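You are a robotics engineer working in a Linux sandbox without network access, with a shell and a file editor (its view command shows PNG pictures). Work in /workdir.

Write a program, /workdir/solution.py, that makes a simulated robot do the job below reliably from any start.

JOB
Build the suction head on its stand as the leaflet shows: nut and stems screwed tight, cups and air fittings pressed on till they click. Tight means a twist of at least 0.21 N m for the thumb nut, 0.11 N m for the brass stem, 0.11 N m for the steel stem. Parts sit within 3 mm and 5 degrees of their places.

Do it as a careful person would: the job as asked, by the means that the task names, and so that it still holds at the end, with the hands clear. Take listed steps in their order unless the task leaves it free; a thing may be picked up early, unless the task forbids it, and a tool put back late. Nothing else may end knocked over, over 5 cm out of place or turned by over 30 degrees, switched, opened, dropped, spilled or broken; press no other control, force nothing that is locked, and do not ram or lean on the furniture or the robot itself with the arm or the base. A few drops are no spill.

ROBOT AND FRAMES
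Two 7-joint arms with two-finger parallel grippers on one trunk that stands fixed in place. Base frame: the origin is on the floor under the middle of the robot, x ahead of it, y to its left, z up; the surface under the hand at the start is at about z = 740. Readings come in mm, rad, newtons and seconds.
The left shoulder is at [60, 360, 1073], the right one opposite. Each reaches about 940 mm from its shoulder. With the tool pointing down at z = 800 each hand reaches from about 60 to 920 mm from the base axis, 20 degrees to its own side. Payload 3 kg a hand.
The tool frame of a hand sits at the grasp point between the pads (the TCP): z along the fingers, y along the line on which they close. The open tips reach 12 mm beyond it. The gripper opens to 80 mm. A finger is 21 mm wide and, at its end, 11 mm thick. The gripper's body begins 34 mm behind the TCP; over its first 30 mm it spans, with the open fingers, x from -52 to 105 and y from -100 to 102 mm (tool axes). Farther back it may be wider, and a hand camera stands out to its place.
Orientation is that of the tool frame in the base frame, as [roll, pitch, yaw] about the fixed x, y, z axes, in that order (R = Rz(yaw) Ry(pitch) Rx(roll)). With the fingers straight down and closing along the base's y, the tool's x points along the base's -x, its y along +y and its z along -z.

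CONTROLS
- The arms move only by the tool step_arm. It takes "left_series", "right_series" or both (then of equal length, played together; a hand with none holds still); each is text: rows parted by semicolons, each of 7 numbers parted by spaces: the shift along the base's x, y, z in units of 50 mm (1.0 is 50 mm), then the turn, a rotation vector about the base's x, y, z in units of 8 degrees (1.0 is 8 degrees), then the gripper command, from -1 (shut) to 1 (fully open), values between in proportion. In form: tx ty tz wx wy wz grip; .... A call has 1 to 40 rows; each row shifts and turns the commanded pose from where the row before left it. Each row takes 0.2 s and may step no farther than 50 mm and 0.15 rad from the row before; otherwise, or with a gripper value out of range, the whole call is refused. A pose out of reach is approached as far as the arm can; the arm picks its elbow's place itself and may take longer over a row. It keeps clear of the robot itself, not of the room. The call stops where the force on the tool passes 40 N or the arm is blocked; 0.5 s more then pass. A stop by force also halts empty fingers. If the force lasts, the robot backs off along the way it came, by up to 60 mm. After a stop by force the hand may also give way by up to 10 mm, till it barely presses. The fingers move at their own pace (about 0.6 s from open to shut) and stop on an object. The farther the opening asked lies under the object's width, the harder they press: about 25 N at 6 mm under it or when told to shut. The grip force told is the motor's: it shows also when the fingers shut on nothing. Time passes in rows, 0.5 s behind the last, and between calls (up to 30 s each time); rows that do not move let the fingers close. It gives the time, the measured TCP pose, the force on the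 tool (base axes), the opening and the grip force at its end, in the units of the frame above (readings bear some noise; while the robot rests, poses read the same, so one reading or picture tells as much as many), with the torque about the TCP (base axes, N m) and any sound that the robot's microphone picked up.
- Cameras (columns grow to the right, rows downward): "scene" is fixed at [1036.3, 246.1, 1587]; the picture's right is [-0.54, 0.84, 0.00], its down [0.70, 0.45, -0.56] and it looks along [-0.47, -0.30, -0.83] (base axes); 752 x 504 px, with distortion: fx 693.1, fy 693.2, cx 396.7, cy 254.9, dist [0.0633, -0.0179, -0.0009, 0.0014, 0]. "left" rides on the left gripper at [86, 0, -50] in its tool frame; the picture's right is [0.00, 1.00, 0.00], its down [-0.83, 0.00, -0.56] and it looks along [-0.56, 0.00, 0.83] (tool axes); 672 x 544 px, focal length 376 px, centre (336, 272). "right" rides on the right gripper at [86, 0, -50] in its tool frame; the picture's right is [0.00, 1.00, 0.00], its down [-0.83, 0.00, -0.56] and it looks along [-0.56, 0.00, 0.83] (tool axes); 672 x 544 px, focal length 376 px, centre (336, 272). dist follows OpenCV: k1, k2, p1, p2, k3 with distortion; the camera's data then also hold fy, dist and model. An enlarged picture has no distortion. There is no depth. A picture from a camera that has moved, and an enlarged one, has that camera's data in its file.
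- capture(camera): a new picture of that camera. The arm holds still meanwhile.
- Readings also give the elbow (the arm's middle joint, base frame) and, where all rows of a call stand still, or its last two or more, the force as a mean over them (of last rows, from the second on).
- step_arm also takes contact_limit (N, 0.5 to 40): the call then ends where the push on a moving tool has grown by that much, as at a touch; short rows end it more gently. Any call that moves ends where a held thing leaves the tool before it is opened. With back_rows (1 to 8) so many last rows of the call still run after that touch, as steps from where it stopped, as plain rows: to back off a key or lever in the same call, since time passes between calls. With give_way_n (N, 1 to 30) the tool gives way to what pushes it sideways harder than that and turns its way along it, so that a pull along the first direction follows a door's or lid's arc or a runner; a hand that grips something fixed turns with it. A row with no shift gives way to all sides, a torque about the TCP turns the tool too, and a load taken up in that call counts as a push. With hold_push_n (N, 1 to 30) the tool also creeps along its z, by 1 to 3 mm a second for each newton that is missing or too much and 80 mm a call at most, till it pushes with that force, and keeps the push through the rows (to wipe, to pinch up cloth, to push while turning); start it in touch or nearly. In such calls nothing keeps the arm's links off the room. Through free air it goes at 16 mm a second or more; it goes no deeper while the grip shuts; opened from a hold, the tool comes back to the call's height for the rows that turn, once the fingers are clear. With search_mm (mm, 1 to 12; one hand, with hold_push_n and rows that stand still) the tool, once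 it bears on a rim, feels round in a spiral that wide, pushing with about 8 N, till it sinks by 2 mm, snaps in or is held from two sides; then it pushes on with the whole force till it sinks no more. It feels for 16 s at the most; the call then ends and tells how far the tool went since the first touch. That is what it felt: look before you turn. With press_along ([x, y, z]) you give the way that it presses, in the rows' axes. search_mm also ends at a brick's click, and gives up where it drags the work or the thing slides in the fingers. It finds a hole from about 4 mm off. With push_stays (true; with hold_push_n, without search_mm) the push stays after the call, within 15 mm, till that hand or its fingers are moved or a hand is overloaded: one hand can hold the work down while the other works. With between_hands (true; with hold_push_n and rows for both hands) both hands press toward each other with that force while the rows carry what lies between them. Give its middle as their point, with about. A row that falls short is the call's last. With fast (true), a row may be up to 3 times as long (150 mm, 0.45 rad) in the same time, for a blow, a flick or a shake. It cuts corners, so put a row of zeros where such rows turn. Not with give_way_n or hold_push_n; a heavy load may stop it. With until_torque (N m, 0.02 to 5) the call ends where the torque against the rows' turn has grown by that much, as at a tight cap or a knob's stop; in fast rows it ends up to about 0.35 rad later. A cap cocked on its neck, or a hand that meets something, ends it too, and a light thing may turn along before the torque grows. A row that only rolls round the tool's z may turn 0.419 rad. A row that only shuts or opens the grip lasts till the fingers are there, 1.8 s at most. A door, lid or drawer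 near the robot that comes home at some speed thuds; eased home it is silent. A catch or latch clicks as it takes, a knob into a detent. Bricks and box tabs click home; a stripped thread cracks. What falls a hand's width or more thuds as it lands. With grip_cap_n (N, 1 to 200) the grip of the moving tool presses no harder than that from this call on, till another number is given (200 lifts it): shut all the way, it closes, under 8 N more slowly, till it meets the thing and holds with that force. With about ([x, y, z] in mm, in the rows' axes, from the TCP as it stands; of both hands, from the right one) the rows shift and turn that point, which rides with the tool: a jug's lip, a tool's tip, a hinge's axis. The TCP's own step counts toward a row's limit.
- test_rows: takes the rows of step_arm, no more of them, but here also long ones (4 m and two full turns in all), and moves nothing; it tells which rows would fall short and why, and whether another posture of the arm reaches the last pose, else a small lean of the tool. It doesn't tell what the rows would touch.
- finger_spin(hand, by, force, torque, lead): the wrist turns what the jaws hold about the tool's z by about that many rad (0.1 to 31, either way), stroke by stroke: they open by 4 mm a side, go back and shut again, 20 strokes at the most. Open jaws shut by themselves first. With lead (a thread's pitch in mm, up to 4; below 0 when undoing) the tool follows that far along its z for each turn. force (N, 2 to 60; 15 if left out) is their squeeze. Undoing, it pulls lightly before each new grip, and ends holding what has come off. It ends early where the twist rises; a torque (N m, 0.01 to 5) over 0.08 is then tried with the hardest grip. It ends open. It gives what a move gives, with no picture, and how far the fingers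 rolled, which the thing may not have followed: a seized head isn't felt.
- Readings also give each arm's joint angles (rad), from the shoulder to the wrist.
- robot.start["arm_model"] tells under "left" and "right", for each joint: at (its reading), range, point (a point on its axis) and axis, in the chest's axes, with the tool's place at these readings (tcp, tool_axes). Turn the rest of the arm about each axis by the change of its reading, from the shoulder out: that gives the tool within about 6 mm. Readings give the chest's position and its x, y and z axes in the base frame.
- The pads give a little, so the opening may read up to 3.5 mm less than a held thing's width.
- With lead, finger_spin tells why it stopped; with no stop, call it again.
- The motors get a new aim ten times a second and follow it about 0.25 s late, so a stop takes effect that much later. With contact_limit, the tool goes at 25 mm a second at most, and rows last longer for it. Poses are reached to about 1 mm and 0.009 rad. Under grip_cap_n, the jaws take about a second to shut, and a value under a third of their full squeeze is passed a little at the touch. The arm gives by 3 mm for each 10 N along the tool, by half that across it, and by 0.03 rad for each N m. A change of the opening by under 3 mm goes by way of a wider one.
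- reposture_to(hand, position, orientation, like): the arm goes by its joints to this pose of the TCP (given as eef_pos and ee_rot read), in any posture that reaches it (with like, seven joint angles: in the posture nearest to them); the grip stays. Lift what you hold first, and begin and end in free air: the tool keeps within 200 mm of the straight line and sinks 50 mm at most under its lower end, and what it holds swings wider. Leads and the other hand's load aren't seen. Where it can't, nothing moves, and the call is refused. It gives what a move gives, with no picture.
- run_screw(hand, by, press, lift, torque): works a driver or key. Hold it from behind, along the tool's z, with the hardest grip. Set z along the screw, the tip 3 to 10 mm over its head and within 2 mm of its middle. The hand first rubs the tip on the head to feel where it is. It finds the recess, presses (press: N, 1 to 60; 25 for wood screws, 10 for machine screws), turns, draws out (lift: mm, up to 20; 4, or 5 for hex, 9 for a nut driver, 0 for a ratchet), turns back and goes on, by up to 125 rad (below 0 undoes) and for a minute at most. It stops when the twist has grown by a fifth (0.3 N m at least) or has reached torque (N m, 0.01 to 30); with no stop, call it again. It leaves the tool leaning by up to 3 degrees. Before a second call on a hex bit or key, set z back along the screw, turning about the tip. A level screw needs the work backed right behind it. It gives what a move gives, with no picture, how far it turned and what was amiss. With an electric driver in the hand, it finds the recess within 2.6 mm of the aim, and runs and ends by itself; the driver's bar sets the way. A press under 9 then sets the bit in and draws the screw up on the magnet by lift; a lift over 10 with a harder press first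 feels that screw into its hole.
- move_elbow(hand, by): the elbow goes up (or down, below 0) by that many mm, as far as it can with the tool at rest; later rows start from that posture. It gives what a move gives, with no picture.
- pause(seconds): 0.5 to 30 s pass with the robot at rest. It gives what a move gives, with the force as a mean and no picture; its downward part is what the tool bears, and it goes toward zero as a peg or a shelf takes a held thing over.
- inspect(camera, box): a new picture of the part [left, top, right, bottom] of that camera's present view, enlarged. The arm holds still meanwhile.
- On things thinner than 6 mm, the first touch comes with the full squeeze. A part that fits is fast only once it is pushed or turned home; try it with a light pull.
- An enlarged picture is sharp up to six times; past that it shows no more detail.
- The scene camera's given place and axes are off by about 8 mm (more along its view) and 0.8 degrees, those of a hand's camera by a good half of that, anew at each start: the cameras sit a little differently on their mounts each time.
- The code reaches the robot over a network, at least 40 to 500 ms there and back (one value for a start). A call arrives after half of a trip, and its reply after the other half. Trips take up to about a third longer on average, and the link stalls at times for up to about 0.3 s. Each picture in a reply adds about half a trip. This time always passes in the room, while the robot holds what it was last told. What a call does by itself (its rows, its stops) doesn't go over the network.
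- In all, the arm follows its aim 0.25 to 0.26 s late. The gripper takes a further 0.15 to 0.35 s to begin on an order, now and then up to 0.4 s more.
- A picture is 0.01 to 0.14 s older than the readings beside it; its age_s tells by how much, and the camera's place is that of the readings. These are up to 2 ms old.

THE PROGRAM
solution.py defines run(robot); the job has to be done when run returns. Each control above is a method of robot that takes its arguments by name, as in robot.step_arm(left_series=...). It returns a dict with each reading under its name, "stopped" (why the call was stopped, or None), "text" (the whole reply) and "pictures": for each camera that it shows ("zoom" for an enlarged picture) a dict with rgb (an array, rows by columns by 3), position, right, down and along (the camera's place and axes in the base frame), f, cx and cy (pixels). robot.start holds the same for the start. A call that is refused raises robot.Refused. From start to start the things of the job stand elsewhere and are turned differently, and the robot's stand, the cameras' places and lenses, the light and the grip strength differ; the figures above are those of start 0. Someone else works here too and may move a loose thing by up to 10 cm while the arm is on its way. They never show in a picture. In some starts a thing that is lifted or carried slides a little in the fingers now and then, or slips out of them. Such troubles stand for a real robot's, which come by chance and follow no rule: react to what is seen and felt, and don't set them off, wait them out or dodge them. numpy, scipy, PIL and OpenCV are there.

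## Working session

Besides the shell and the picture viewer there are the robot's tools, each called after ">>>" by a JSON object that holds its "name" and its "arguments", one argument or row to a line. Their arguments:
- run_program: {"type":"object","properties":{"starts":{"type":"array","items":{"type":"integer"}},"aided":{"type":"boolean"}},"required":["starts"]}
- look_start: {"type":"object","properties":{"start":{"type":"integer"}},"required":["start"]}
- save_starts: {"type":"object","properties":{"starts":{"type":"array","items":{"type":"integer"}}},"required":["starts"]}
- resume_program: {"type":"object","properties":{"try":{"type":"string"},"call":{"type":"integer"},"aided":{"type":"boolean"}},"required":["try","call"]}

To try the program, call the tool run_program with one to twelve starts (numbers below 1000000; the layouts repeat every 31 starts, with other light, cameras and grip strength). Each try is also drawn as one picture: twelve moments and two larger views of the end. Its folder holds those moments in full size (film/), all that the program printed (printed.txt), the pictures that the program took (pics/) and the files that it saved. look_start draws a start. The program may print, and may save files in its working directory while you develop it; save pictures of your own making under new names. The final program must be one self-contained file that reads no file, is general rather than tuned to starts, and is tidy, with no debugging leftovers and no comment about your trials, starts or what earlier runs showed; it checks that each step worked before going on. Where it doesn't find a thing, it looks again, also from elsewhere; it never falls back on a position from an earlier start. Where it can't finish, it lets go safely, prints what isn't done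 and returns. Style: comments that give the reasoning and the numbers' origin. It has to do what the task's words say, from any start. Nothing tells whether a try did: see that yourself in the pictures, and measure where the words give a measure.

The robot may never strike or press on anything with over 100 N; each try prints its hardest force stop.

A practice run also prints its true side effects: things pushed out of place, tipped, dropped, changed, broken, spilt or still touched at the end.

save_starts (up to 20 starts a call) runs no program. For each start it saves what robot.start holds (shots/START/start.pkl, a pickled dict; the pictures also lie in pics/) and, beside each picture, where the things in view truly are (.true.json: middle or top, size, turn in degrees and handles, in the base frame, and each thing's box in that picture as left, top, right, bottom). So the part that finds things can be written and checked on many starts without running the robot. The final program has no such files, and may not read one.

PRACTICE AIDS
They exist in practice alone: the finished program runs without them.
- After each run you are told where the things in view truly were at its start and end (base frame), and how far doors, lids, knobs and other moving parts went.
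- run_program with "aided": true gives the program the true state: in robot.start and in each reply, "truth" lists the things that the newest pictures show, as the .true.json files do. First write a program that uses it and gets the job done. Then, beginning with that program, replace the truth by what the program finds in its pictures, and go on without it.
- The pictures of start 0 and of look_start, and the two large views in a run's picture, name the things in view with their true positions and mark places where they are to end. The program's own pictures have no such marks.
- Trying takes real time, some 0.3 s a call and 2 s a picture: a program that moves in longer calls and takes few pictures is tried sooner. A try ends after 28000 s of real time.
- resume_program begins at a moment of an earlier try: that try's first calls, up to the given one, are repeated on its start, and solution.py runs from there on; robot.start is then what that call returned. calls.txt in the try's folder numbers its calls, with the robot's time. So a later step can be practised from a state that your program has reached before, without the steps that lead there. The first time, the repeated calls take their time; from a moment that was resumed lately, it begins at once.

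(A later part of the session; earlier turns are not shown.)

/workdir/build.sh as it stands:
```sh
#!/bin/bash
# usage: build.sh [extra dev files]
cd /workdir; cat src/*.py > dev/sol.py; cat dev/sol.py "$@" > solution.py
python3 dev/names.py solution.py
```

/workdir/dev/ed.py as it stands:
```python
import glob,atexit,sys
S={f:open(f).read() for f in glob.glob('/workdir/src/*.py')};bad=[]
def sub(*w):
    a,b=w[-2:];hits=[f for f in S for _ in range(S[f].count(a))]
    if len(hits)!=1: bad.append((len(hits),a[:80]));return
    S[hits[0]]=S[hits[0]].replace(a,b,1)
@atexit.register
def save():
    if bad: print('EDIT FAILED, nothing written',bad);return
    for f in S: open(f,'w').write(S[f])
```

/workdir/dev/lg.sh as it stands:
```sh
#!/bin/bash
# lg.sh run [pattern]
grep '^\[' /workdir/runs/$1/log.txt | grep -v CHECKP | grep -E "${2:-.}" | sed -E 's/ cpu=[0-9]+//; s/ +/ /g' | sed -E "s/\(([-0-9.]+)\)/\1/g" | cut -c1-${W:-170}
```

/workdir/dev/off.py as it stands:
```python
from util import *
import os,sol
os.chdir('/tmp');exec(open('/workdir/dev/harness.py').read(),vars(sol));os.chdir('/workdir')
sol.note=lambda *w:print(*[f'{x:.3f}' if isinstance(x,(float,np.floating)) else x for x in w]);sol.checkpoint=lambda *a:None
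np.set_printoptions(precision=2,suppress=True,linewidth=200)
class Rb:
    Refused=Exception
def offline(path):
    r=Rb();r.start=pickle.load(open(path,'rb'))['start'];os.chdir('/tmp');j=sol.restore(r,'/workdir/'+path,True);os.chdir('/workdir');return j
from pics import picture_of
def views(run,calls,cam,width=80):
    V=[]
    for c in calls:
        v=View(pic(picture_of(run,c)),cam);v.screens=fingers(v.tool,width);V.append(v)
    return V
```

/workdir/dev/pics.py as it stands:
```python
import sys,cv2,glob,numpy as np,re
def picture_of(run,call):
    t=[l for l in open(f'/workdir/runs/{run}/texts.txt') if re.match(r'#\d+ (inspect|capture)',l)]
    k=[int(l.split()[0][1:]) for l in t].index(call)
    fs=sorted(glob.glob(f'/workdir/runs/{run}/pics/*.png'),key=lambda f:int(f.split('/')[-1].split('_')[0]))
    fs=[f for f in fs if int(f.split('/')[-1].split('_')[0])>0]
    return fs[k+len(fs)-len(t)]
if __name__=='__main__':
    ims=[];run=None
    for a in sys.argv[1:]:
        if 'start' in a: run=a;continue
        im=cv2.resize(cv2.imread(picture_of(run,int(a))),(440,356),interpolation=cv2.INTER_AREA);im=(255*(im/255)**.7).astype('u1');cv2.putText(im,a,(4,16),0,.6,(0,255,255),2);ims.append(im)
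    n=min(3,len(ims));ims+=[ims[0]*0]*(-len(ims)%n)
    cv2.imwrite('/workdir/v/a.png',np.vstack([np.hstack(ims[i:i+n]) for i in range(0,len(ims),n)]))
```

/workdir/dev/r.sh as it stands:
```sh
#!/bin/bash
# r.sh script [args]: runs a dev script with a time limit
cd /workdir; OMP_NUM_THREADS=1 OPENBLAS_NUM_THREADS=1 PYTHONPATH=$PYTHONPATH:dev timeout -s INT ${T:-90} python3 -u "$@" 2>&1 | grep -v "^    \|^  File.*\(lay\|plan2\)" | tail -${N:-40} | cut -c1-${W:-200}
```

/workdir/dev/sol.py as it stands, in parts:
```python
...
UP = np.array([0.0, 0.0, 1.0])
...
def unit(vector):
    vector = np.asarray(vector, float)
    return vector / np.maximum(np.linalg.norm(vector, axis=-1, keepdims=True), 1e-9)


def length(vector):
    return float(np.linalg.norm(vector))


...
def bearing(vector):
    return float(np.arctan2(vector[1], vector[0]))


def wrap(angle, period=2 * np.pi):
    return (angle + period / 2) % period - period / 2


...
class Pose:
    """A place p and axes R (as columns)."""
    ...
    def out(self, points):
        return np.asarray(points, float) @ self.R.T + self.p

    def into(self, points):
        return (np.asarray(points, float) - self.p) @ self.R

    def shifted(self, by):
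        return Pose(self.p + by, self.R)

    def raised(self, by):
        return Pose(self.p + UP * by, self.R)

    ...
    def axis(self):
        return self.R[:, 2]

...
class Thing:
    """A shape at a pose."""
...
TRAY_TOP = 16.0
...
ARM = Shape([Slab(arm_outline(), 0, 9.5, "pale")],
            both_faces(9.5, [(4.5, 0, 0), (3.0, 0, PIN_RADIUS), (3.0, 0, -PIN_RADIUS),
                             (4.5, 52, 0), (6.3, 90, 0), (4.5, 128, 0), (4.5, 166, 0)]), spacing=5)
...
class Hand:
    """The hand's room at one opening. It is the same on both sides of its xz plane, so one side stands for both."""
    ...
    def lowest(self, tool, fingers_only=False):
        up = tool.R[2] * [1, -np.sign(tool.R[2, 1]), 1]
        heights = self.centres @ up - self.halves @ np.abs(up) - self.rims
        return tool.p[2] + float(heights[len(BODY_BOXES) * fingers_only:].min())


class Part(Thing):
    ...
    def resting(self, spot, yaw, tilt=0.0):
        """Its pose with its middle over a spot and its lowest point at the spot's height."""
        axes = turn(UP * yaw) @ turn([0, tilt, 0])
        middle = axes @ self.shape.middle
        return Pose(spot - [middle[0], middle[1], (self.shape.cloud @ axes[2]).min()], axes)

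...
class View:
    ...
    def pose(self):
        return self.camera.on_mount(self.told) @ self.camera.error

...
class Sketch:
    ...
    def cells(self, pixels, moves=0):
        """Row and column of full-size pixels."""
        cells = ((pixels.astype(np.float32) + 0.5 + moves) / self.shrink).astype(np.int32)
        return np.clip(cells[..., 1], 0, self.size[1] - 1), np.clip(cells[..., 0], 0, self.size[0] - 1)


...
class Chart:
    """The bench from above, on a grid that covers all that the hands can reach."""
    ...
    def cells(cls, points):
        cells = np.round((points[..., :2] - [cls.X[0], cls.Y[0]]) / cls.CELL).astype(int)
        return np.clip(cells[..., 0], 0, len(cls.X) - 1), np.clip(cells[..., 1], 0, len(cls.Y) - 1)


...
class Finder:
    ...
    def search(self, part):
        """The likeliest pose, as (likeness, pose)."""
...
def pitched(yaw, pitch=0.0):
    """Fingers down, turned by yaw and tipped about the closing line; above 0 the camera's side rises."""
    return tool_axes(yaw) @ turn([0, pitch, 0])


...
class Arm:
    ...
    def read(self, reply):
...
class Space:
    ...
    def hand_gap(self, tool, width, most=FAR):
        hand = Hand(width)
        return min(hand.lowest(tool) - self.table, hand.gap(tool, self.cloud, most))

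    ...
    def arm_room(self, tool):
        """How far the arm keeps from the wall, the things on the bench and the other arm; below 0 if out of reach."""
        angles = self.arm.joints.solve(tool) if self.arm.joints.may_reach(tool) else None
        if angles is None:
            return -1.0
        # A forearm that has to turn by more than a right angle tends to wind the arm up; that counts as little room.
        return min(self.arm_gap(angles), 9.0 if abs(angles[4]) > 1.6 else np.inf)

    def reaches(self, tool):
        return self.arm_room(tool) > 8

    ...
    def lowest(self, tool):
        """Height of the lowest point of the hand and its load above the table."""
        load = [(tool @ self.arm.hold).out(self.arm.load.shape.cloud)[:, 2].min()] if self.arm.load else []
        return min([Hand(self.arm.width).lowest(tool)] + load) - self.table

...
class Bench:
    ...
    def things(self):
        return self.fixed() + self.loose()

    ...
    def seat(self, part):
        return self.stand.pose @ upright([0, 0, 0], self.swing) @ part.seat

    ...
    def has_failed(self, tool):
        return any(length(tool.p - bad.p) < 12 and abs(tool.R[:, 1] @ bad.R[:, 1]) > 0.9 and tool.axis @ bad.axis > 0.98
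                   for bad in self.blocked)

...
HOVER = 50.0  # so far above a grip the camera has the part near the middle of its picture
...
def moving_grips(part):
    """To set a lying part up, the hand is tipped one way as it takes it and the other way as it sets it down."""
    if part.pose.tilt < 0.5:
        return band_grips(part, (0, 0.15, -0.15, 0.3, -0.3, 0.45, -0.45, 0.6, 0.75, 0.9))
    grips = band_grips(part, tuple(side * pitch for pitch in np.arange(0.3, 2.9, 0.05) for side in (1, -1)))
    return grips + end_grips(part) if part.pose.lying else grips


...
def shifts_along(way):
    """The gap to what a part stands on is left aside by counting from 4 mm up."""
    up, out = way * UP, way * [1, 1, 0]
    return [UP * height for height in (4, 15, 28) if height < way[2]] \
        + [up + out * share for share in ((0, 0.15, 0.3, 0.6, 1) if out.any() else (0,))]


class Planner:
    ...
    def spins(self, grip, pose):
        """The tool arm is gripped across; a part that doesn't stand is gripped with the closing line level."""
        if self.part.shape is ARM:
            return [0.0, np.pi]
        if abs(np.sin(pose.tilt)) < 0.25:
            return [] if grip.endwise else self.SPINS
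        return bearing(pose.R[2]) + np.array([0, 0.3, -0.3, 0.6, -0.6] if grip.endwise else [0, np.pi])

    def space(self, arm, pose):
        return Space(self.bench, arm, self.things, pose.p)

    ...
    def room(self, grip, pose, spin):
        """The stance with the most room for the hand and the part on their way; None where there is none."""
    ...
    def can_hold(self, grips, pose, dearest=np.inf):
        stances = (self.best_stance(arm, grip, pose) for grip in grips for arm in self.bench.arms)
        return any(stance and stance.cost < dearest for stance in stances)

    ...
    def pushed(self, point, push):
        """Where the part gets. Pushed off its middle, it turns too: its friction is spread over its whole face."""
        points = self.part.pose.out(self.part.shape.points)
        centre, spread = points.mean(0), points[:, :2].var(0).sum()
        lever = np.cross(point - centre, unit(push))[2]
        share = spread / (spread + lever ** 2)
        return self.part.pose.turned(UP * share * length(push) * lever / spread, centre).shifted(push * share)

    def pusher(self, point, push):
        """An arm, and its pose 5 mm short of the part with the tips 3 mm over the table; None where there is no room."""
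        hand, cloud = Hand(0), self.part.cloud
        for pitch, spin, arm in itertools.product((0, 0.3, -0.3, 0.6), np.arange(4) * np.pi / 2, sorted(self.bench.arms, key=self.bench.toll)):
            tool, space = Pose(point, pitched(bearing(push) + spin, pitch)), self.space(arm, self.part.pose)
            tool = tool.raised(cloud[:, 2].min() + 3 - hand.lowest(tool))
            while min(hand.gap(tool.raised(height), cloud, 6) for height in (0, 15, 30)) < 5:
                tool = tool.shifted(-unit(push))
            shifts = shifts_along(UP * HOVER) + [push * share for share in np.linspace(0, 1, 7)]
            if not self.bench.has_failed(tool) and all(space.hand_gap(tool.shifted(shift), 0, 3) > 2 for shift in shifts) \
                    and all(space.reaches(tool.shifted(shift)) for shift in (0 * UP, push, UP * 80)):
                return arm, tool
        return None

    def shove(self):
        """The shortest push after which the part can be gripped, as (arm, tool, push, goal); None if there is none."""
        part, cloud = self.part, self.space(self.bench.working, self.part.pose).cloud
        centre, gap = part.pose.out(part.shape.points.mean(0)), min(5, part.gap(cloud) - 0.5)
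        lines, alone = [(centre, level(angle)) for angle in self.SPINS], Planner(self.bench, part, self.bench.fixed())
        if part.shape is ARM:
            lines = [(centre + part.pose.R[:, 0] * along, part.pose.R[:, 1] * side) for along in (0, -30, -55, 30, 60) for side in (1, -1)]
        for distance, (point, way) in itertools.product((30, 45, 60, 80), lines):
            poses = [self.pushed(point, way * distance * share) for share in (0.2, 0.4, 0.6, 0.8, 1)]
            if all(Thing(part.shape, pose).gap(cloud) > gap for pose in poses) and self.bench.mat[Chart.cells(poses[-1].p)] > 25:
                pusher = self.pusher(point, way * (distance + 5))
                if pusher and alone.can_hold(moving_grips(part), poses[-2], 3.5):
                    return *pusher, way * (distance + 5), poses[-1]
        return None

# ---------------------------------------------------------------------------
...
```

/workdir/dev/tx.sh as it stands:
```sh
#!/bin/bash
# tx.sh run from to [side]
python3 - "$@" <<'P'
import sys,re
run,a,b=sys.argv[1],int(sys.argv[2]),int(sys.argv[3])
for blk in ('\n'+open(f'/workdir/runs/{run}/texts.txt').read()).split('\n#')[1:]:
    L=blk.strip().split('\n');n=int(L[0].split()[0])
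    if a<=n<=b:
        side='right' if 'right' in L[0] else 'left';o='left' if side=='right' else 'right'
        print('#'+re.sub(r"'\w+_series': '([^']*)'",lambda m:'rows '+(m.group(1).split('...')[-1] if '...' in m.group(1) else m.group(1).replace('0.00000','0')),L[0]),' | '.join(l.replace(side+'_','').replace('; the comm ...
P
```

```bash
cd /workdir && dev/lg.sh 046_start282 | awk -F'[[ ]' '$2>=205 && $2<=345' | cut -c1-165 | head -70; ls runs/046_start282/*.pkl | sed 's/.*state_//' | sort -n | tr '\n' ' '
```

```text
[208 t=627] head [ 0.22 -0.65 0. ] 0.005 -0.006 0.946
[209 t=627] sight brass stem [ 0.27 -0.02 -0. ] 0.000 0.834 0.419
[209 t=627] plan steel stem ('left', 0.0, ([ 0., 0., -1.]), 0, ([ 0. , 0. , 31.5]), (31.6, ([ 0., 0., 50.])), (31.6, ([ 0., 0., 50.])))
[211 t=632] sight steel stem [ 0.16 0.86 -0. ] 0.000 0.866 0.439
[214 t=637] width 16.500 17.600 [-0.02 -0.04 0.1 ] 200
[216 t=640] hold steel stem 0.000 [-0. -0. -0.2] 0.000 0.667 0.416 16.500
[216 t=640] hold steel stem -1.500 [-0. -0. 0.34] 0.000 0.649 0.443 16.500
[219 t=642] head [ 0.24 -0.73 0. ] -0.006 -0.007 0.933
[220 t=642] hold steel stem 0.000 [-0. -0. -0.38] 0.000 0.727 0.440 16.500
[222 t=648] lower steel stem [ 0.25 -0. 3.31] [0.4 0.2 0.2] True
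[223 t=709] spin [-0.75 0.1 1.01] 27.800 fingers rolled: 19.024 strokes: 7
[228 t=722] twist [-0.04 0.5 0.61 2.18 -0.5 0.61 -1.79] [-0.2 -1.5 1.2] 16.500 -0.799 None
[230 t=758] spin [-0.55 0.1 -0.39] 27.700 fingers rolled: 5.515 strokes: 5 stopped: the twist at the wrist rose to the torque asked for
[235 t=766] twist [ 0.14 0.45 0.44 2.19 -0.37 0.58 -0.96] [-0.4 -0.1 0.7] 16.400 -0.277 stopped in row 9 (left hand): the torque grew by the amount asked; the comman
[239 t=770] head [ 0.05 -0.47 0. ] -0.007 -0.005 0.967
[240 t=770] sight steel stem [0.21 0.4 0. ] -0.000 0.879 0.528
[240 t=770] plan black cup ('left', 0.0, ([ 0., 0., -1.]), 0, ([ 0., 0., 25.]), (47.8, ([ 0., 0., 50.])), (47.8, ([ 0., 0., 50.])))
[242 t=774] sight black cup [-0.01 0.67 0. ] 0.000 0.935 0.619
[245 t=780] width 31.600 33.800 [ 0.45 -0.33 0.09] 200
[247 t=782] hold black cup 0.000 [ 0. -0. 0.43] 0.000 0.814 0.609 31.600
[248 t=786] >> heard: thud
[250 t=788] SETBACK the black cup has slipped
[256 t=799] at seat? black cup [-2.97 3.06 9.08] 0.000 0.252 0.096
[257 t=801] elbow [ 0.36 0.27 0.18 2.01 -0.17 0.74 -2.57] False None
[263 t=809] gone inner air fitting
[263 t=809] search black cup 0.535 [645.7 -40.36 746.33] 1.119
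[263 t=809] search inner air fitting 0.256 [546.3 65.61 747.41] 0.000
[269 t=832] examined black cup [-0.2 -0.15 -0.34] 1.119 1.099 0.786 0.587
[275 t=842] search inner air fitting 0.470 [708.58 -62.5 746.99] 1.595
[281 t=852] examined inner air fitting [ 0.19 -0.13 -0.13] 1.595 1.566 0.830 0.567
[281 t=852] aside black cup 8 None
[281 t=852] aside black cup 8 None
[281 t=852] aside black cup 24 None
[281 t=852] aside black cup 24 None
[281 t=852] aside black cup 16 ('right', 9.68, ([-0.99, 0. , 0.13]), ([9.5, 0. , 6.3]), ([675.87, -92.01, 747.34]), 1.19, 0.0, (42.6, ([ 0., 0., 50.])))
[284 t=892] sight black cup [ 0.11 0.01 -0. ] 0.016 0.993 0.589
[285 t=896] SETBACK the hand met something beside the black cup
[302 t=914] search black cup 0.562 [645.65 -40.45 746.78] 1.122
[308 t=929] examined black cup [ 0.05 -0.12 -0.7 ] 1.122 1.128 0.766 0.591
[308 t=929] aside black cup 8 None
[308 t=929] aside black cup 8 None
[308 t=929] aside black cup 24 None
[308 t=929] aside black cup 24 None
[308 t=929] aside black cup 16 None
[308 t=929] aside black cup 24 None
[308 t=929] aside black cup 0 None
[308 t=929] aside black cup 0 None
[308 t=929] shove black cup ('left', ([590.7 , -28.98, 757.69]), ([ 0. , 0.56, -0.83]), ([35., 0., 0.]))
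[311 t=968] shoved [31.1 -0.62 -0.29] [35. 0. 0.] [ 0.9 -0.2 -0.6] stopped in row 9 (left hand): the force on the tool changed by as much as was asked; the commanded
[319 t=982] search black cup 0.572 [669.37 -21.66 746.53] 1.151
[325 t=994] examined black cup [ 0.15 -0.19 0.56] 1.151 1.165 0.755 0.589
[325 t=994] aside black cup 8 None
[325 t=994] aside black cup 8 None
[325 t=994] aside black cup 24 None
[325 t=994] aside black cup 24 None
[325 t=994] aside black cup 17 None
[325 t=994] aside black cup 24 None
[325 t=994] aside black cup 0 None
[325 t=994] aside black cup 0 None
[325 t=994] shove black cup None
[325 t=994] aside inner air fitting 8 None
[325 t=994] aside inner air fitting 3 ('right', 5.98, ([-1., 0., 0.]), ([ 9. , -4. , 14.55]), ([ 722.29, -166.29, 746.71]), 1.57, 0.0, (43.1, ([ 0., 0., 50.])))
[328 t=1033] sight inner air fitting [-0.54 0.21 -0. ] -0.002 0.896 0.491
[331 t=1040] width 28.700 29.100 [-0.03 0.24 0.59] 5
[332 t=1041] width 27.900 29.100 [-0.03 0.24 0.59] 200
[334 t=1044] hold inner air fitting 0.000 [-0. 0. -0.31] -0.000 0.598 0.438 27.900
[337 t=1052] put down inner air fitting [-0.14 -0.24 -0.6 ] [ 0.4 -0.2 -0.4] True
[345 t=1066] search inner air fitting 0.454 [ 721.48 -166.66 746.87] 1.558
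28.pkl 35.pkl 44.pkl 51.pkl 62.pkl 83.pkl 103.pkl 111.pkl 122.pkl 139.pkl 146.pkl 177.pkl 185.pkl 209.pkl 216.pkl 240.pkl 247.pkl 250.pkl 263.pkl 269.pkl 281.pkl 302.pkl 308.pkl 313.pkl 319.pkl 325.pkl 339.pkl 351.pkl 357.pkl 363.pkl 369.pkl 375.pkl 381.pkl 387.pkl 393.pkl 399.pkl 405.pkl 411.pkl 417.pkl 423.pkl 429.pkl 435.pkl 441.pkl 447.pkl 453.pkl 459.pkl 
```

View /workdir/runs/046_start282/film.png

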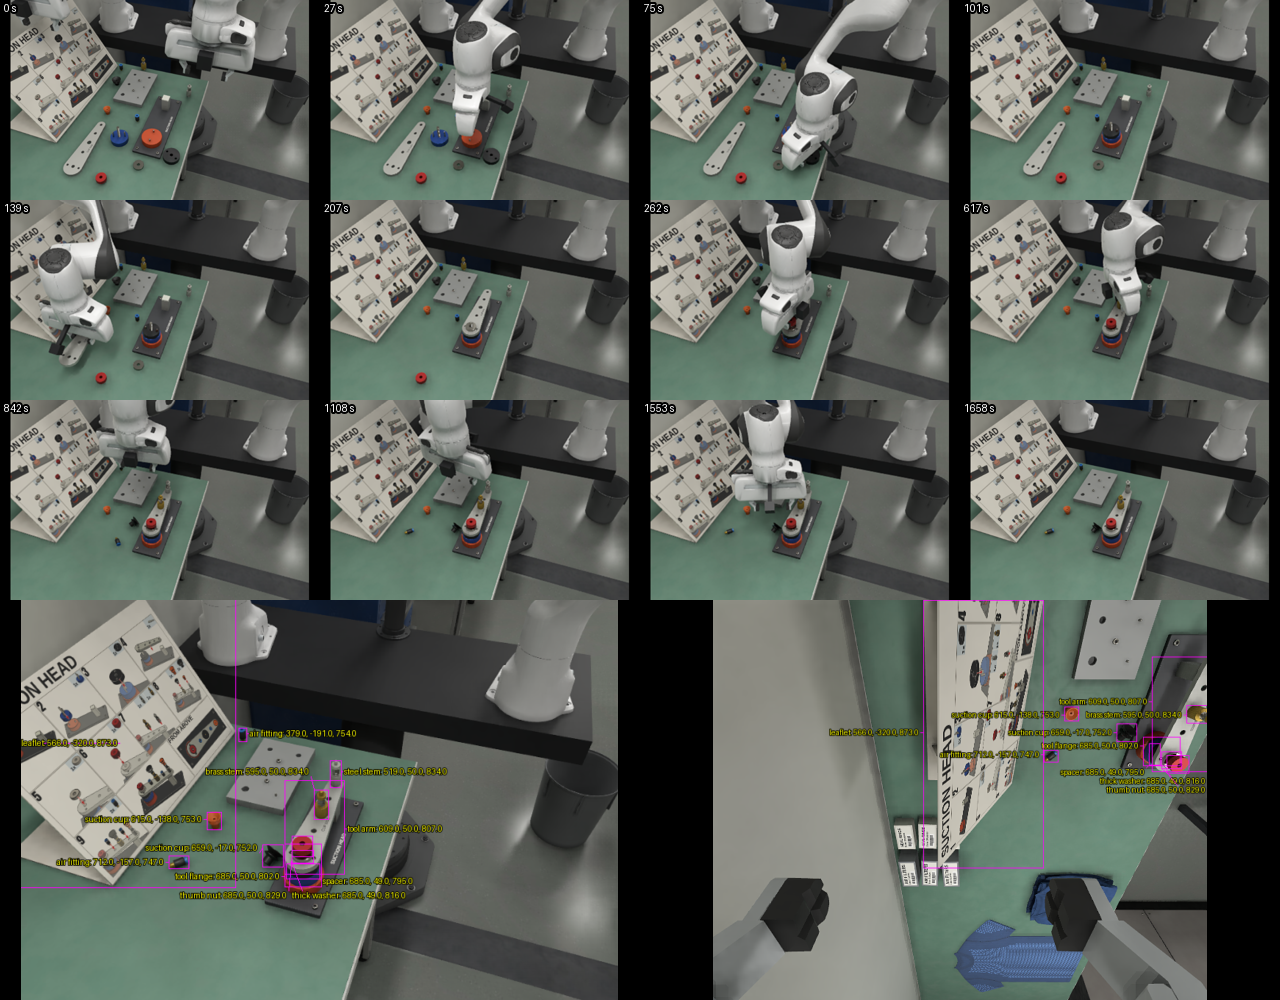

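```bash
cd /workdir && cat > dev/h2.py <<'E'
from off import *
import collections
job=offline('runs/046_start282/state_357.pkl');b=job.bench
part=b.parts[7];print(part.pose.p,part.pose.axis,part.middle,b.stand.pose.p,b.leaflet.pose.p,[a.failures for a in b.arms],len(b.blocked))
b.blocked=[]
pl=Planner(b,part);C=collections.Counter();sp={a.name:pl.space(a,part.pose) for a in b.arms}
for g in moving_grips(part):
    for spin in pl.spins(g,part.pose):
        tool=g.tool(part.pose,spin)
        if tool.axis[2]>-0.3: continue
        low=Hand(g.width+4).lowest(tool)-b.table
        if low<1: C['table']+=1;continue
        gap=sp['left'].hand_gap(tool,g.width+4,5)
        if gap<1: C['hand']+=1;continue
        st=pl.room(g,part.pose,spin)
        if not st: C['room']+=1;print('room',tool.axis,round(gap,1));continue
        print(tool.axis,tool.R[:,0],round(st.cost,1),{a.name:(round(sp[a.name].arm_room(tool)),round(sp[a.name].arm_room(tool.shifted(st.way).raised(30)))) for a in b.arms})
print(C)
E
N=30 dev/r.sh dev/h2.py
```

```text
[669.37 -21.2  746.74] [-0.85  0.34  0.41] [658.53 -16.85 751.99] [685.09  49.98 739.81] [ 570.21 -223.02  738.92] [0, 0] 0
Counter({'hand': 583, 'table': 556})
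```

```bash
cd /workdir && dev/tx.sh 046_start282 282 286 | cut -c1-300; cp dev/sol.py dev/sol_old.py; cat > dev/e.py <<'E'
from ed import *
sub('''        """An arm, and its pose 5 mm short of the part with the tips 3 mm over the table; None where there is no room."""
        hand, cloud = Hand(0), self.part.cloud
        for pitch, spin, arm in itertools.product((0, 0.3, -0.3, 0.6), np.arange(4) * np.pi / 2, sorted(self.bench.arms, key=self.bench.toll)):
            tool, space = Pose(point, pitched(bearing(push) + spin, pitch)), self.space(arm, self.part.pose)
            tool = tool.raised(cloud[:, 2].min() + 3 - hand.lowest(tool))
            while min(hand.gap(tool.raised(height), cloud, 6) for height in (0, 15, 30)) < 5:
                tool = tool.shifted(-unit(push))
            shifts = shifts_along(UP * HOVER) + [push * share for share in np.linspace(0, 1, 7)]
            if not self.bench.has_failed(tool) and all(space.hand_gap(tool.shifted(shift), 0, 3) > 2 for shift in shifts) \\
                    and all(space.reaches(tool.shifted(shift)) for shift in (0 * UP, push, UP * 80)):
                return arm, tool
        return None
''','''        """An arm, and its pose 5 mm short of the part; None where there is no room.
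        The tips pass 3 mm over the table or, behind a part that is high enough, as much over the plate or the tray."""
        bench, hand, cloud = self.bench, Hand(0), self.part.cloud
        heights = [3] + [height for height in (13, TRAY_TOP + 3) if height + 6 < np.ptp(cloud[:, 2])]
        shifts = [push * share for share in np.linspace(0, 1, 7)] + shifts_along(UP * HOVER)
        for height, pitch, spin in itertools.product(heights, (0, 0.3, -0.3, 0.6, 0.9), np.arange(4) * np.pi / 2):
            tool = Pose(point, pitched(bearing(push) + spin, pitch))
            tool = tool.raised(cloud[:, 2].min() + height - hand.lowest(tool))
            while (gap := min(hand.gap(tool.raised(above), cloud, 6) for above in (0, 15, 30))) < 5:
                tool = tool.shifted(-unit(push) * (5.5 - gap))
            space = self.space(bench.working, self.part.pose)
            if not bench.has_failed(tool) and all(space.hand_gap(tool.shifted(shift), 0, 3) > 2 for shift in shifts):
                for arm in sorted(bench.arms, key=bench.toll):
                    if all(self.space(arm, self.part.pose).reaches(tool.shifted(shift)) for shift in (0 * UP, push, UP * 80)):
                        return arm, tool
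        return None
''')
sub('''        """The shortest push after which the part can be gripped, as (arm, tool, push, goal); None if there is none."""
''','''        """A push after which the part can be gripped, or else one that gets it farther out into the open,
        as (arm, tool, push, goal); None if there is none."""
        def openness(pose):
            """How far the part is from anything tall, up to the hand's half width and a margin."""
            return np.linalg.norm((tall - pose.out(part.shape.middle))[:, :2], axis=1).min(initial=120)

''')
sub('''        for distance, (point, way) in itertools.product((30, 45, 60, 80), lines):
            poses = [self.pushed(point, way * distance * share) for share in (0.2, 0.4, 0.6, 0.8, 1)]
            if all(Thing(part.shape, pose).gap(cloud) > gap for pose in poses) and self.bench.mat[Chart.cells(poses[-1].p)] > 25:
                pusher = self.pusher(point, way * (distance + 5))
                if pusher and alone.can_hold(moving_grips(part), poses[-2], 3.5):
                    return *pusher, way * (distance + 5), poses[-1]
        return None
''','''        pushes = [(point, way * distance) for distance, (point, way) in itertools.product((30, 45, 60, 80), lines)]
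        tall, second_best = cloud[cloud[:, 2] > self.bench.table + 30], None
        if part.shape is not ARM:
            # What may roll doesn't go quite where it is pushed, so the ways that lead out into the open come first.
            pushes.sort(key=lambda shove: 0.3 * length(shove[1]) - openness(self.pushed(*shove)))
        for point, push in pushes:
            poses = [self.pushed(point, push * share) for share in (0.2, 0.4, 0.6, 0.8, 1)]
            if all(Thing(part.shape, pose).gap(cloud) > gap for pose in poses) and self.bench.mat[Chart.cells(poses[-1].p)] > 25:
                pusher = self.pusher(point, push + 5 * unit(push))
                shove = pusher and (*pusher, push + 5 * unit(push), poses[-1])
                if shove and alone.can_hold(moving_grips(part), poses[-2], 3.5):
                    return shove
                if shove and not second_best and openness(poses[-1]) > openness(part.pose) + 10:
                    second_best = shove
        return second_best
''')
E
cd dev && python3 e.py; cd ..; ./build.sh; cat > dev/h3.py <<'E'
from off import *
for st in (308,357):
    job=offline(f'runs/046_start282/state_{st}.pkl');b=job.bench;part=b.parts[7];t=time.time()
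    s=Planner(b,part).shove();print(part.middle,part.pose.axis,s and (s[0].name,s[1].p,s[1].axis,s[2]),time.time()-t)
E
dev/r.sh dev/h3.py; python3 --version
```

```text
#282 step_arm {rows x26} time_s: 888.3 | eef_pos: [541.1, 358.8, 1240.3] | ee_rot: [3.138, 0.004, -3.14] | contact_force: [-0.1, -0.4, -0.6] | gripper_width: 79.5 | finger_force: 0.1
#283 step_arm {rows x17} time_s: 892.4 | eef_pos: [644.2, -40.4, 807.8] | ee_rot: [3.141, -0.606, 2.363] | contact_force: [-0.7, -0.4, -0.3] | gripper_width: 43.1 | finger_force: 0.1
#284 inspect {'camera': 'right', 'box': [206, 257, 426, 436]} 
#285 step_arm {rows x6, 'contact_limit': 6} time_s: 895.5 | eef_pos: [645.2, -39.5, 766.6] | ee_rot: [-3.14, -0.597, 2.37] | contact_force: [0.1, 0.3, 0.1] | gripper_width: 43.1 | finger_force: 0.2 | stopped in row 6 (right hand): the force on the tool changed by as much as was asked
#286 step_arm {rows x5, 'contact_limit': 15} time_s: 897.9 | eef_pos: [644.3, -39.6, 807.5] | ee_rot: [-3.138, -0.597, 2.37] | contact_force: [-0.3, -0.5, -0.5] | gripper_width: 43.1 | finger_force: 0.0
[637.38 -32.53 751.56] [-0.65  0.63  0.43] ('right', array([633.7 ,   0.6 , 767.69]), array([ 0.  ,  0.56, -0.83]), array([ -0., -65.,   0.])) 1.4343359470367432
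[658.53 -16.85 751.99] [-0.85  0.34  0.41] ('right', array([629.66,  -8.48, 773.01]), array([ 0.08,  0.29, -0.96]), array([ 82.1, -22. ,   0. ])) 9.840747117996216
Python 3.13.15
```

```bash
cd /workdir && cat > dev/h4.py <<'E'
from off import *
import collections
sol.note=lambda *w:None
rng=np.random.default_rng(int(sys.argv[2]));C=collections.Counter();t0=time.time()
while time.time()-t0<float(sys.argv[3]):
    job=offline(sys.argv[1]);b=job.bench
    k=rng.choice([3,4,4,5,6,7,7,8,8,9]);part=b.parts[k]
    for j,p in enumerate(b.parts):
        if j>=k and p.done: p.done=False;p.pose=None
    if k==9:
        for j in (7,8): b.parts[j].done=True;b.parts[j].pose=b.seat(b.parts[j])
    part.pose=None
    for _ in range(200):
        loc=np.array([rng.uniform(-90,230),rng.uniform(-110,110),0]);spot=b.stand.pose.out(loc)
        onplate=-45<loc[0]<190 and abs(loc[1])<36
        tilt=rng.choice([0,*part.topples,*part.topples])
        pose=part.resting(spot+UP*9.6*onplate,rng.uniform(0,6.28),tilt)
        th=Thing(part.shape,pose.raised(1))
        if min(o.gap(th.cloud) for o in b.things())>0.3 and b.mat[Chart.cells(spot)]>10: break
    part.pose=pose;part.examined=True;t=time.time()
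    pl=Planner(b,part)
    if pl.can_hold(moving_grips(part),pose): r='grip'
    else:
        s=pl.shove();r='shove' if s else 'NONE'
        print(part.name,loc[:2].round(),round(np.degrees(tilt)),round(np.degrees(wrap(bearing(pose.axis)-b.stand.pose.yaw))),r,s and (s[0].name,s[2]@b.stand.pose.R),round(time.time()-t))
    C[r]+=1
print(C)
E
(T=400 N=40 dev/r.sh dev/h4.py runs/046_start282/state_240.pkl 1 240 > /tmp/a.txt &  T=400 N=40 dev/r.sh dev/h4.py $(ls runs/046_start284/state_*.pkl | sort -t_ -k3 -n | tail -9 | head -1) 2 240 > /tmp/b.txt; wait); cat /tmp/a.txt /tmp/b.txt
```

```text
thumb nut [45. 72.] 180 -33 NONE None 24
orange cup [73.  2.] 180 -127 NONE None 23
steel stem [-82.  38.] 90 117 shove ('left', array([ 0.04, 50.  , -0.  ])) 5
thumb nut [56. 19.] 57 81 NONE None 5
orange cup [115. -26.] 80 1 NONE None 11
steel stem [104.  79.] 90 83 NONE None 10
washer [ 2. 62.] 90 -90 shove ('right', array([-85.  ,   0.07,  -0.  ])) 27
washer [126.  16.] 90 163 NONE None 20
orange cup [190. -18.] 80 153 shove ('right', array([42.56, 73.58, -0.  ])) 10
inner air fitting [86. 13.] 90 -1 NONE None 20
Counter({'grip': 31, 'NONE': 7, 'shove': 3})
orange cup [ 6. 69.] 80 168 shove ('right', array([ 0.08, 85.  , -0.  ])) 3
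inner air fitting [155. -20.] 90 -163 NONE None 11
black cup [108.   1.] 180 112 NONE None 23
orange cup [94. 26.] 80 -43 NONE None 15
thumb nut [109. -25.] 90 -64 NONE None 32
inner air fitting [115. -31.] 90 166 NONE None 17
thumb nut [102. -14.] 57 -142 NONE None 32
thumb nut [ 78. -17.] 90 12 NONE None 35
Counter({'grip': 26, 'NONE': 7, 'shove': 1})
```

```bash
cd /workdir && for r in 302 306; do dev/lg.sh 046_start$r | grep -B10 "doesn't click" | cut -c1-110; done; for r in 046_start280 046_start309 044_start187 044_start216; do echo == $r; dev/lg.sh $r | grep -B2 -A3 "beside the brass" | cut -c1-190; n=$(grep "beside the brass" runs/$r/log.txt | head -1 | sed -E 's/\[([0-9]+) .*/\1/'); dev/tx.sh $r $((n-1)) $n | cut -c1-200; done
```

```text
[303 t=968] width 22.100 23.800 [-0.27 0.22 0.04] 200
[305 t=970] hold orange cup 0.000 [0. 0. 0.21] 0.000 0.705 0.538 22.100
[308 t=974] head [ 0.66 -0.18 0. ] -0.001 -0.004 0.962
[309 t=974] hold orange cup 0.000 [0. 0. 0.89] 0.000 0.524 0.489 22.100
[309 t=974] hold orange cup -1.500 [0. 0. 0.94] 0.000 0.517 0.484 22.100
[311 t=980] lower orange cup [ 0.14 -0.21 7.4 ] [0.5 0.5 1.1] True
[312 t=985] search [-1.76 -1.81 -0.2 ] [-1.38 -0.12 6.7 ] stopped in row 5 (left hand): it sank and bears agai
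[313 t=986] press 12 [-0.62 -2.76 -0.8 ] [-2.05 1.69 10.68] 22.100 None False
[314 t=988] press 20 [-0.47 -3.3 -1. ] [-4.17 1.59 18.49] 22.100 None False
[315 t=989] eased [-1.33 -1.96 -0.5 ] [ 0.01 -1.01 3.95] None False
[315 t=989] SETBACK the orange cup doesn't click
[261 t=838] sight orange cup [ 0.02 -0.78 0. ] 0.000 0.974 0.640
[264 t=844] width 22.500 23.800 [ 1.45 -0.23 0.39] 200
[266 t=847] hold orange cup 0.000 [ 0. -0. 0.38] -0.000 0.717 0.533 22.500
[269 t=851] head [-0.21 -0.46 -0. ] 0.012 0.007 0.962
[270 t=851] hold orange cup 0.000 [-0. 0. 0.89] -0.000 0.523 0.454 22.100
[270 t=851] hold orange cup -1.500 [-0. -0. 0.94] -0.000 0.550 0.449 22.100
[272 t=857] lower orange cup [-1.07 0.17 7.54] [-0.9 -0.1 0.6] True
[273 t=863] search [-6.07 1.87 -0.76] [ 0.66 -0.64 6.98] stopped in row 5 (right hand): it sank and bears agai
[274 t=865] press 12 [-5.45 2.09 -0.95] [-1.53 -1.87 10.48] 22.100 None False
[275 t=866] eased [-5.99 1.46 -0.55] [0.21 0.67 2.73] None False
[275 t=866] SETBACK the orange cup doesn't click
== 046_start280
[75 t=156] aside brass stem 8 ('left', 0.66, ([ 0., 0., -1.]), ([ 0. , 0. , 31.5]), ([408. , 52. , 740.3]), 0.0, 0.0, (35.6, ([ 0., 0., 50.])))
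[77 t=160] sight brass stem [-0.07 -0.53 -0. ] -0.000 0.832 0.519
[79 t=164] SETBACK the hand met something beside the brass stem
[86 t=177] search brass stem 0.544 [604.2 58.14 749.32] 0.000
[86 t=177] aside brass stem 8 ('left', 0.65, ([ 0., 0., -1.]), ([ 0. , 0. , 31.5]), ([408. , 52. , 740.3]), 0.0, 0.0, (35.6, ([ 0., 0., 50.])))
[88 t=184] sight brass stem [ 0.15 -0.16 -0. ] 0.000 0.741 0.480
#78 step_arm {rows x6, 'contact_limit': 6} time_s: 162.7 | eef_pos: [605.6, 56.3, 786.0] | ee_rot: [-3.14, 0.002, 2.356] | contact_force: [-0.2, 0.4, 0.5] | gripper_width: 35.4 | finger_force: 0.1
#79 step_arm {rows x4, 'contact_limit': 3} time_s: 164.1 | eef_pos: [604.8, 57.6, 785.4] | ee_rot: [-3.14, 0.002, 2.356] | contact_force: [-0.4, 0.3, -0.1] | gripper_width: 35.4 | finger_force: 0.0 | 
== 046_start309
[219 t=606] plan brass stem ('right', 0.0, ([ 0., 0., -1.]), 0, ([ 0. , 0. , 31.5]), (35.6, ([ 0., 0., 50.])), (35.6, ([ 0., 0., 50.])))
[221 t=610] sight brass stem [ 0.81 -0.96 -0. ] 0.000 0.742 0.488
[223 t=615] SETBACK the hand met something beside the brass stem
[230 t=629] search brass stem 0.552 [659.66 -89.14 739.86] 0.000
[230 t=629] plan brass stem ('right', 0.01, ([ 0., 0., -1.]), 0, ([ 0. , 0. , 31.5]), (35.6, ([ 0., 0., 50.])), (35.6, ([ 0., 0., 50.])))
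[232 t=637] sight brass stem [ 0.85 -0.48 -0. ] 0.000 0.734 0.497
#222 step_arm {rows x6, 'contact_limit': 6} time_s: 613.2 | eef_pos: [661.3, -91.1, 777.9] | ee_rot: [3.139, 0.002, -1.835] | contact_force: [0.3, 0.6, 0.2] | gripper_width: 35.4 | finger_force: 0.1
#223 step_arm {rows x4, 'contact_limit': 3} time_s: 614.9 | eef_pos: [660.8, -89.8, 774.6] | ee_rot: [3.139, 0.002, -1.835] | contact_force: [0.4, -1.0, 1.7] | gripper_width: 35.4 | finger_force: 0.1 
== 044_start187
[76 t=173] aside brass stem 8 ('left', 0.65, ([ 0., 0., -1.]), ([ 0. , 0. , 31.5]), ([408. , 52. , 740.41]), 0.0, 0.0, (35.6, ([ 0., 0., 50.])))
[78 t=176] sight brass stem [-0.12 -0.17 -0. ] 0.000 0.769 0.512
[80 t=181] SETBACK the hand met something beside the brass stem
[87 t=194] search brass stem 0.523 [604.8 58.25 749.38] 0.000
[87 t=194] aside brass stem 8 ('left', 0.65, ([ 0., 0., -1.]), ([ 0. , 0. , 31.5]), ([408. , 52. , 740.41]), 0.0, 0.0, (35.6, ([ 0., 0., 50.])))
[89 t=201] sight brass stem [-0.05 -0.29 -0. ] 0.000 0.677 0.513
#79 step_arm {rows x6, 'contact_limit': 6} time_s: 179.4 | eef_pos: [605.6, 59.2, 785.3] | ee_rot: [-3.136, 0.0, 2.356] | contact_force: [0.0, 0.0, -0.4] | gripper_width: 36.0 | finger_force: 0.1
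#80 step_arm {rows x4, 'contact_limit': 3} time_s: 180.9 | eef_pos: [605.3, 58.4, 785.1] | ee_rot: [-3.136, 0.0, 2.356] | contact_force: [0.3, 0.1, 1.4] | gripper_width: 36.0 | finger_force: 0.1 | sto
== 044_start216
[240 t=678] plan brass stem ('right', 0.0, ([ 0., 0., -1.]), 0, ([ 0. , 0. , 31.5]), (35.6, ([ 0., 0., 50.])), (35.6, ([ 0., 0., 50.])))
[242 t=682] sight brass stem [-0.05 -0.02 0. ] -0.000 0.753 0.530
[244 t=686] SETBACK the hand met something beside the brass stem
[251 t=700] search brass stem 0.549 [659.89 -89.33 740.03] 0.000
[251 t=700] plan brass stem ('right', 0.01, ([ 0., 0., -1.]), 0, ([ 0. , 0. , 31.5]), (35.6, ([ 0., 0., 50.])), (35.6, ([ 0., 0., 50.])))
[253 t=706] sight brass stem [ 0.04 -0.69 -0. ] 0.000 0.689 0.512
#243 step_arm {rows x6, 'contact_limit': 6} time_s: 685.0 | eef_pos: [659.7, -88.4, 776.8] | ee_rot: [-3.138, -0.002, -1.836] | contact_force: [-0.5, -0.3, -0.9] | gripper_width: 36.2 | finger_force: 
#244 step_arm {rows x4, 'contact_limit': 3} time_s: 686.5 | eef_pos: [660.6, -89.9, 775.3] | ee_rot: [-3.138, -0.002, -1.836] | contact_force: [-0.9, 0.3, 0.4] | gripper_width: 36.2 | finger_force: 0.
```

```bash
cd /workdir && for x in "046_start280 79" "046_start309 223" "044_start187 80" "044_start216 244"; do set -- $x; dev/tx.sh $1 $2 $2 m | sed 's/.*contact_force/F/' | cut -c1-250; done; cat > dev/h5.py <<'E'
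# all stops of the empty hand on the way down to a grip, with where other parts' tops were in the tool frame
from off import *
import re
for r in sorted(glob.glob('/workdir/runs/0[34]*_start*')):
    if int(r.split('/')[-1][:3])<36: continue
    log=open(r+'/log.txt').read();B={int(b.split()[0]):b for b in ('\n'+open(r+'/texts.txt').read()).split('\n#')[1:]}
    for m in re.finditer(r'\[(\d+) [^\]]*\] SETBACK the hand met something beside the ([a-z ]*)\n',log):
        n=int(m.group(1));bl=B[n];side='right' if 'right' in bl.split('\n')[0] else 'left'
        g=lambda k:eval(re.search(side+'_'+k+r': (.*)',bl).group(1))
        tool=Pose(g('eef_pos'),Rotation.from_euler('xyz',g('ee_rot')).as_matrix());w=g('gripper_width')
        st=max(k for k in (int(re.search(r'state_(\d+)',f).group(1)) for f in glob.glob(r+'/state_*.pkl')) if k<n)
        try: b=offline(r[9:]+f'/state_{st}.pkl').bench
        except Exception as e: continue
        out=[]
        for t in b.things():
            c=t.cloud;d=np.array([Hand(w).gap(tool,c[i:i+1],14) for i in np.flatnonzero(np.linalg.norm(c-tool.p,axis=1)<170)[::2]])
            if len(d) and d.min()<13: out.append((round(d.min(),1),getattr(t,'name','fix'),tool.into(c[np.flatnonzero(np.linalg.norm(c-tool.p,axis=1)<170)[::2]][d.argmin()]).round().tolist()))
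        print(r[-12:],m.group(2),w,sorted(out)[:3])
E
T=200 dev/r.sh dev/h5.py
```

```text
F: [-0.4, 0.3, -0.1] | moment: [0.01, 0.04, 0.0] | gripper_width: 35.4 | finger_force: 0.0 | stopped in row 4 (left hand): the force on the tool changed by as much as was asked
F: [0.4, -1.0, 1.7] | moment: [0.01, 0.03, 0.01] | gripper_width: 35.4 | finger_force: 0.1 | stopped in row 4 (right hand): the force on the tool changed by as much as was asked
F: [0.3, 0.1, 1.4] | moment: [-0.01, 0.01, 0.01] | gripper_width: 36.0 | finger_force: 0.1 | stopped in row 4 (left hand): the force on the tool changed by as much as was asked
F: [-0.9, 0.3, 0.4] | moment: [0.03, -0.01, 0.04] | gripper_width: 36.2 | finger_force: 0.1 | stopped in row 4 (right hand): the force on the tool changed by as much as was asked
/036_start52 spacer 65.8 [(np.float64(4.2), 'spacer', [-9.0, 29.0, 10.0])]
/037_start92 brass stem 35.1 [(np.float64(6.2), 'brass stem', [-0.0, 11.0, 10.0]), (np.float64(8.6), 'steel stem', [-11.0, 64.0, -25.0])]
038_start100 thumb nut 42.6 [(np.float64(2.5), 'tool arm', [45.0, -68.0, -49.0]), (np.float64(6.2), 'thumb nut', [1.0, -15.0, 5.0]), (np.float64(6.8), 'washer', [55.0, -73.0, -57.0])]
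/038_start99 steel stem 31.4 [(np.float64(1.3), 'fix', [33.0, 100.0, -39.0]), (np.float64(6.1), 'steel stem', [9.0, 10.0, 12.0])]
039_start125 brass stem 35.7 [(np.float64(2.5), 'tool flange', [-45.0, 64.0, -47.0]), (np.float64(6.0), 'steel stem', [-3.0, -55.0, -23.0]), (np.float64(6.6), 'brass stem', [0.0, 11.0, 12.0])]
039_start127 outer air fitting 27.6 [(np.float64(0.3), 'fix', [-45.0, -61.0, -49.0]), (np.float64(6.4), 'outer air fitting', [1.0, 7.0, 10.0])]
039_start131 thumb nut 43.6 [(np.float64(1.7), 'tool arm', [44.0, -68.0, -49.0]), (np.float64(6.0), 'washer', [54.0, -73.0, -57.0]), (np.float64(6.7), 'thumb nut', [-0.0, -15.0, 5.0])]
043_start192 steel stem 32.0 [(np.float64(3.4), 'fix', [24.0, 105.0, -39.0]), (np.float64(6.7), 'steel stem', [9.0, 9.0, 13.0])]
044_start187 brass stem 36.0 [(np.float64(5.5), 'steel stem', [12.0, -53.0, -20.0]), (np.float64(6.8), 'brass stem', [0.0, -11.0, 5.0]), (np.float64(11.1), 'tool flange', [-60.0, 49.0, -50.0])]
044_start216 tool flange 22.0 [(np.float64(2.9), 'tool flange', [-12.0, 9.0, 14.0])]
044_start216 brass stem 36.2 [(np.float64(7.3), 'brass stem', [-0.0, -11.0, 7.0]), (np.float64(8.3), 'steel stem', [-11.0, 63.0, -25.0])]
046_start280 brass stem 35.4 [(np.float64(5.2), 'steel stem', [12.0, -54.0, -25.0]), (np.float64(6.5), 'brass stem', [1.0, 11.0, 5.0]), (np.float64(11.2), 'tool flange', [-60.0, 50.0, -49.0])]
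046_start282 black cup 43.1 [(np.float64(1.1), 'tool arm', [31.0, 90.0, -33.0]), (np.float64(6.6), 'black cup', [13.0, -17.0, 15.0]), (np.float64(9.7), 'spacer', [26.0, 94.0, -25.0])]
046_start309 brass stem 35.4 [(np.float64(5.5), 'brass stem', [-1.0, 12.0, 9.0]), (np.float64(8.0), 'steel stem', [-12.0, 65.0, -26.0])]
```

```bash
cd /workdir && ls && cat final.sh && cat build.sh && wc -l src/* && grep -n "FINGER_BOXES" -r src | head
```

```text
build.sh
dev
final.sh
log.txt
mont.py
pics
runs
shots
solution.py
src
start0
v
#!/bin/bash
cd /workdir; cat src/*.py | grep -vE '^\s*(note|checkpoint)\(|# DEV' > solution.py
python3 dev/names.py solution.py
#!/bin/bash
# usage: build.sh [extra dev files]
cd /workdir; cat src/*.py > dev/sol.py; cat dev/sol.py "$@" > solution.py
python3 dev/names.py solution.py
    12 src/00_head.py
   345 src/10_geometry.py
   113 src/20_shapes.py
    83 src/25_parts.py
   158 src/30_vision.py
   178 src/35_search.py
    52 src/36_fixtures.py
   130 src/37_finder.py
   227 src/40_arm.py
   110 src/50_space.py
   365 src/55_bench.py
   300 src/60_grips.py
   365 src/70_hands.py
   245 src/80_job.py
  2683 total
src/20_shapes.py:77:FINGER_BOXES = [(-10.5, 10.5, 0, 12.5, 4, 12, 0), (-10.5, 10.5, 0, 16.5, -5.5, 4, 0),
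src/20_shapes.py:81:FINGER = Shape([box(*corners[:6]) for corners in FINGER_BOXES], spacing=8)
src/20_shapes.py:93:        boxes = np.array(BODY_BOXES + FINGER_BOXES, np.float32)
```

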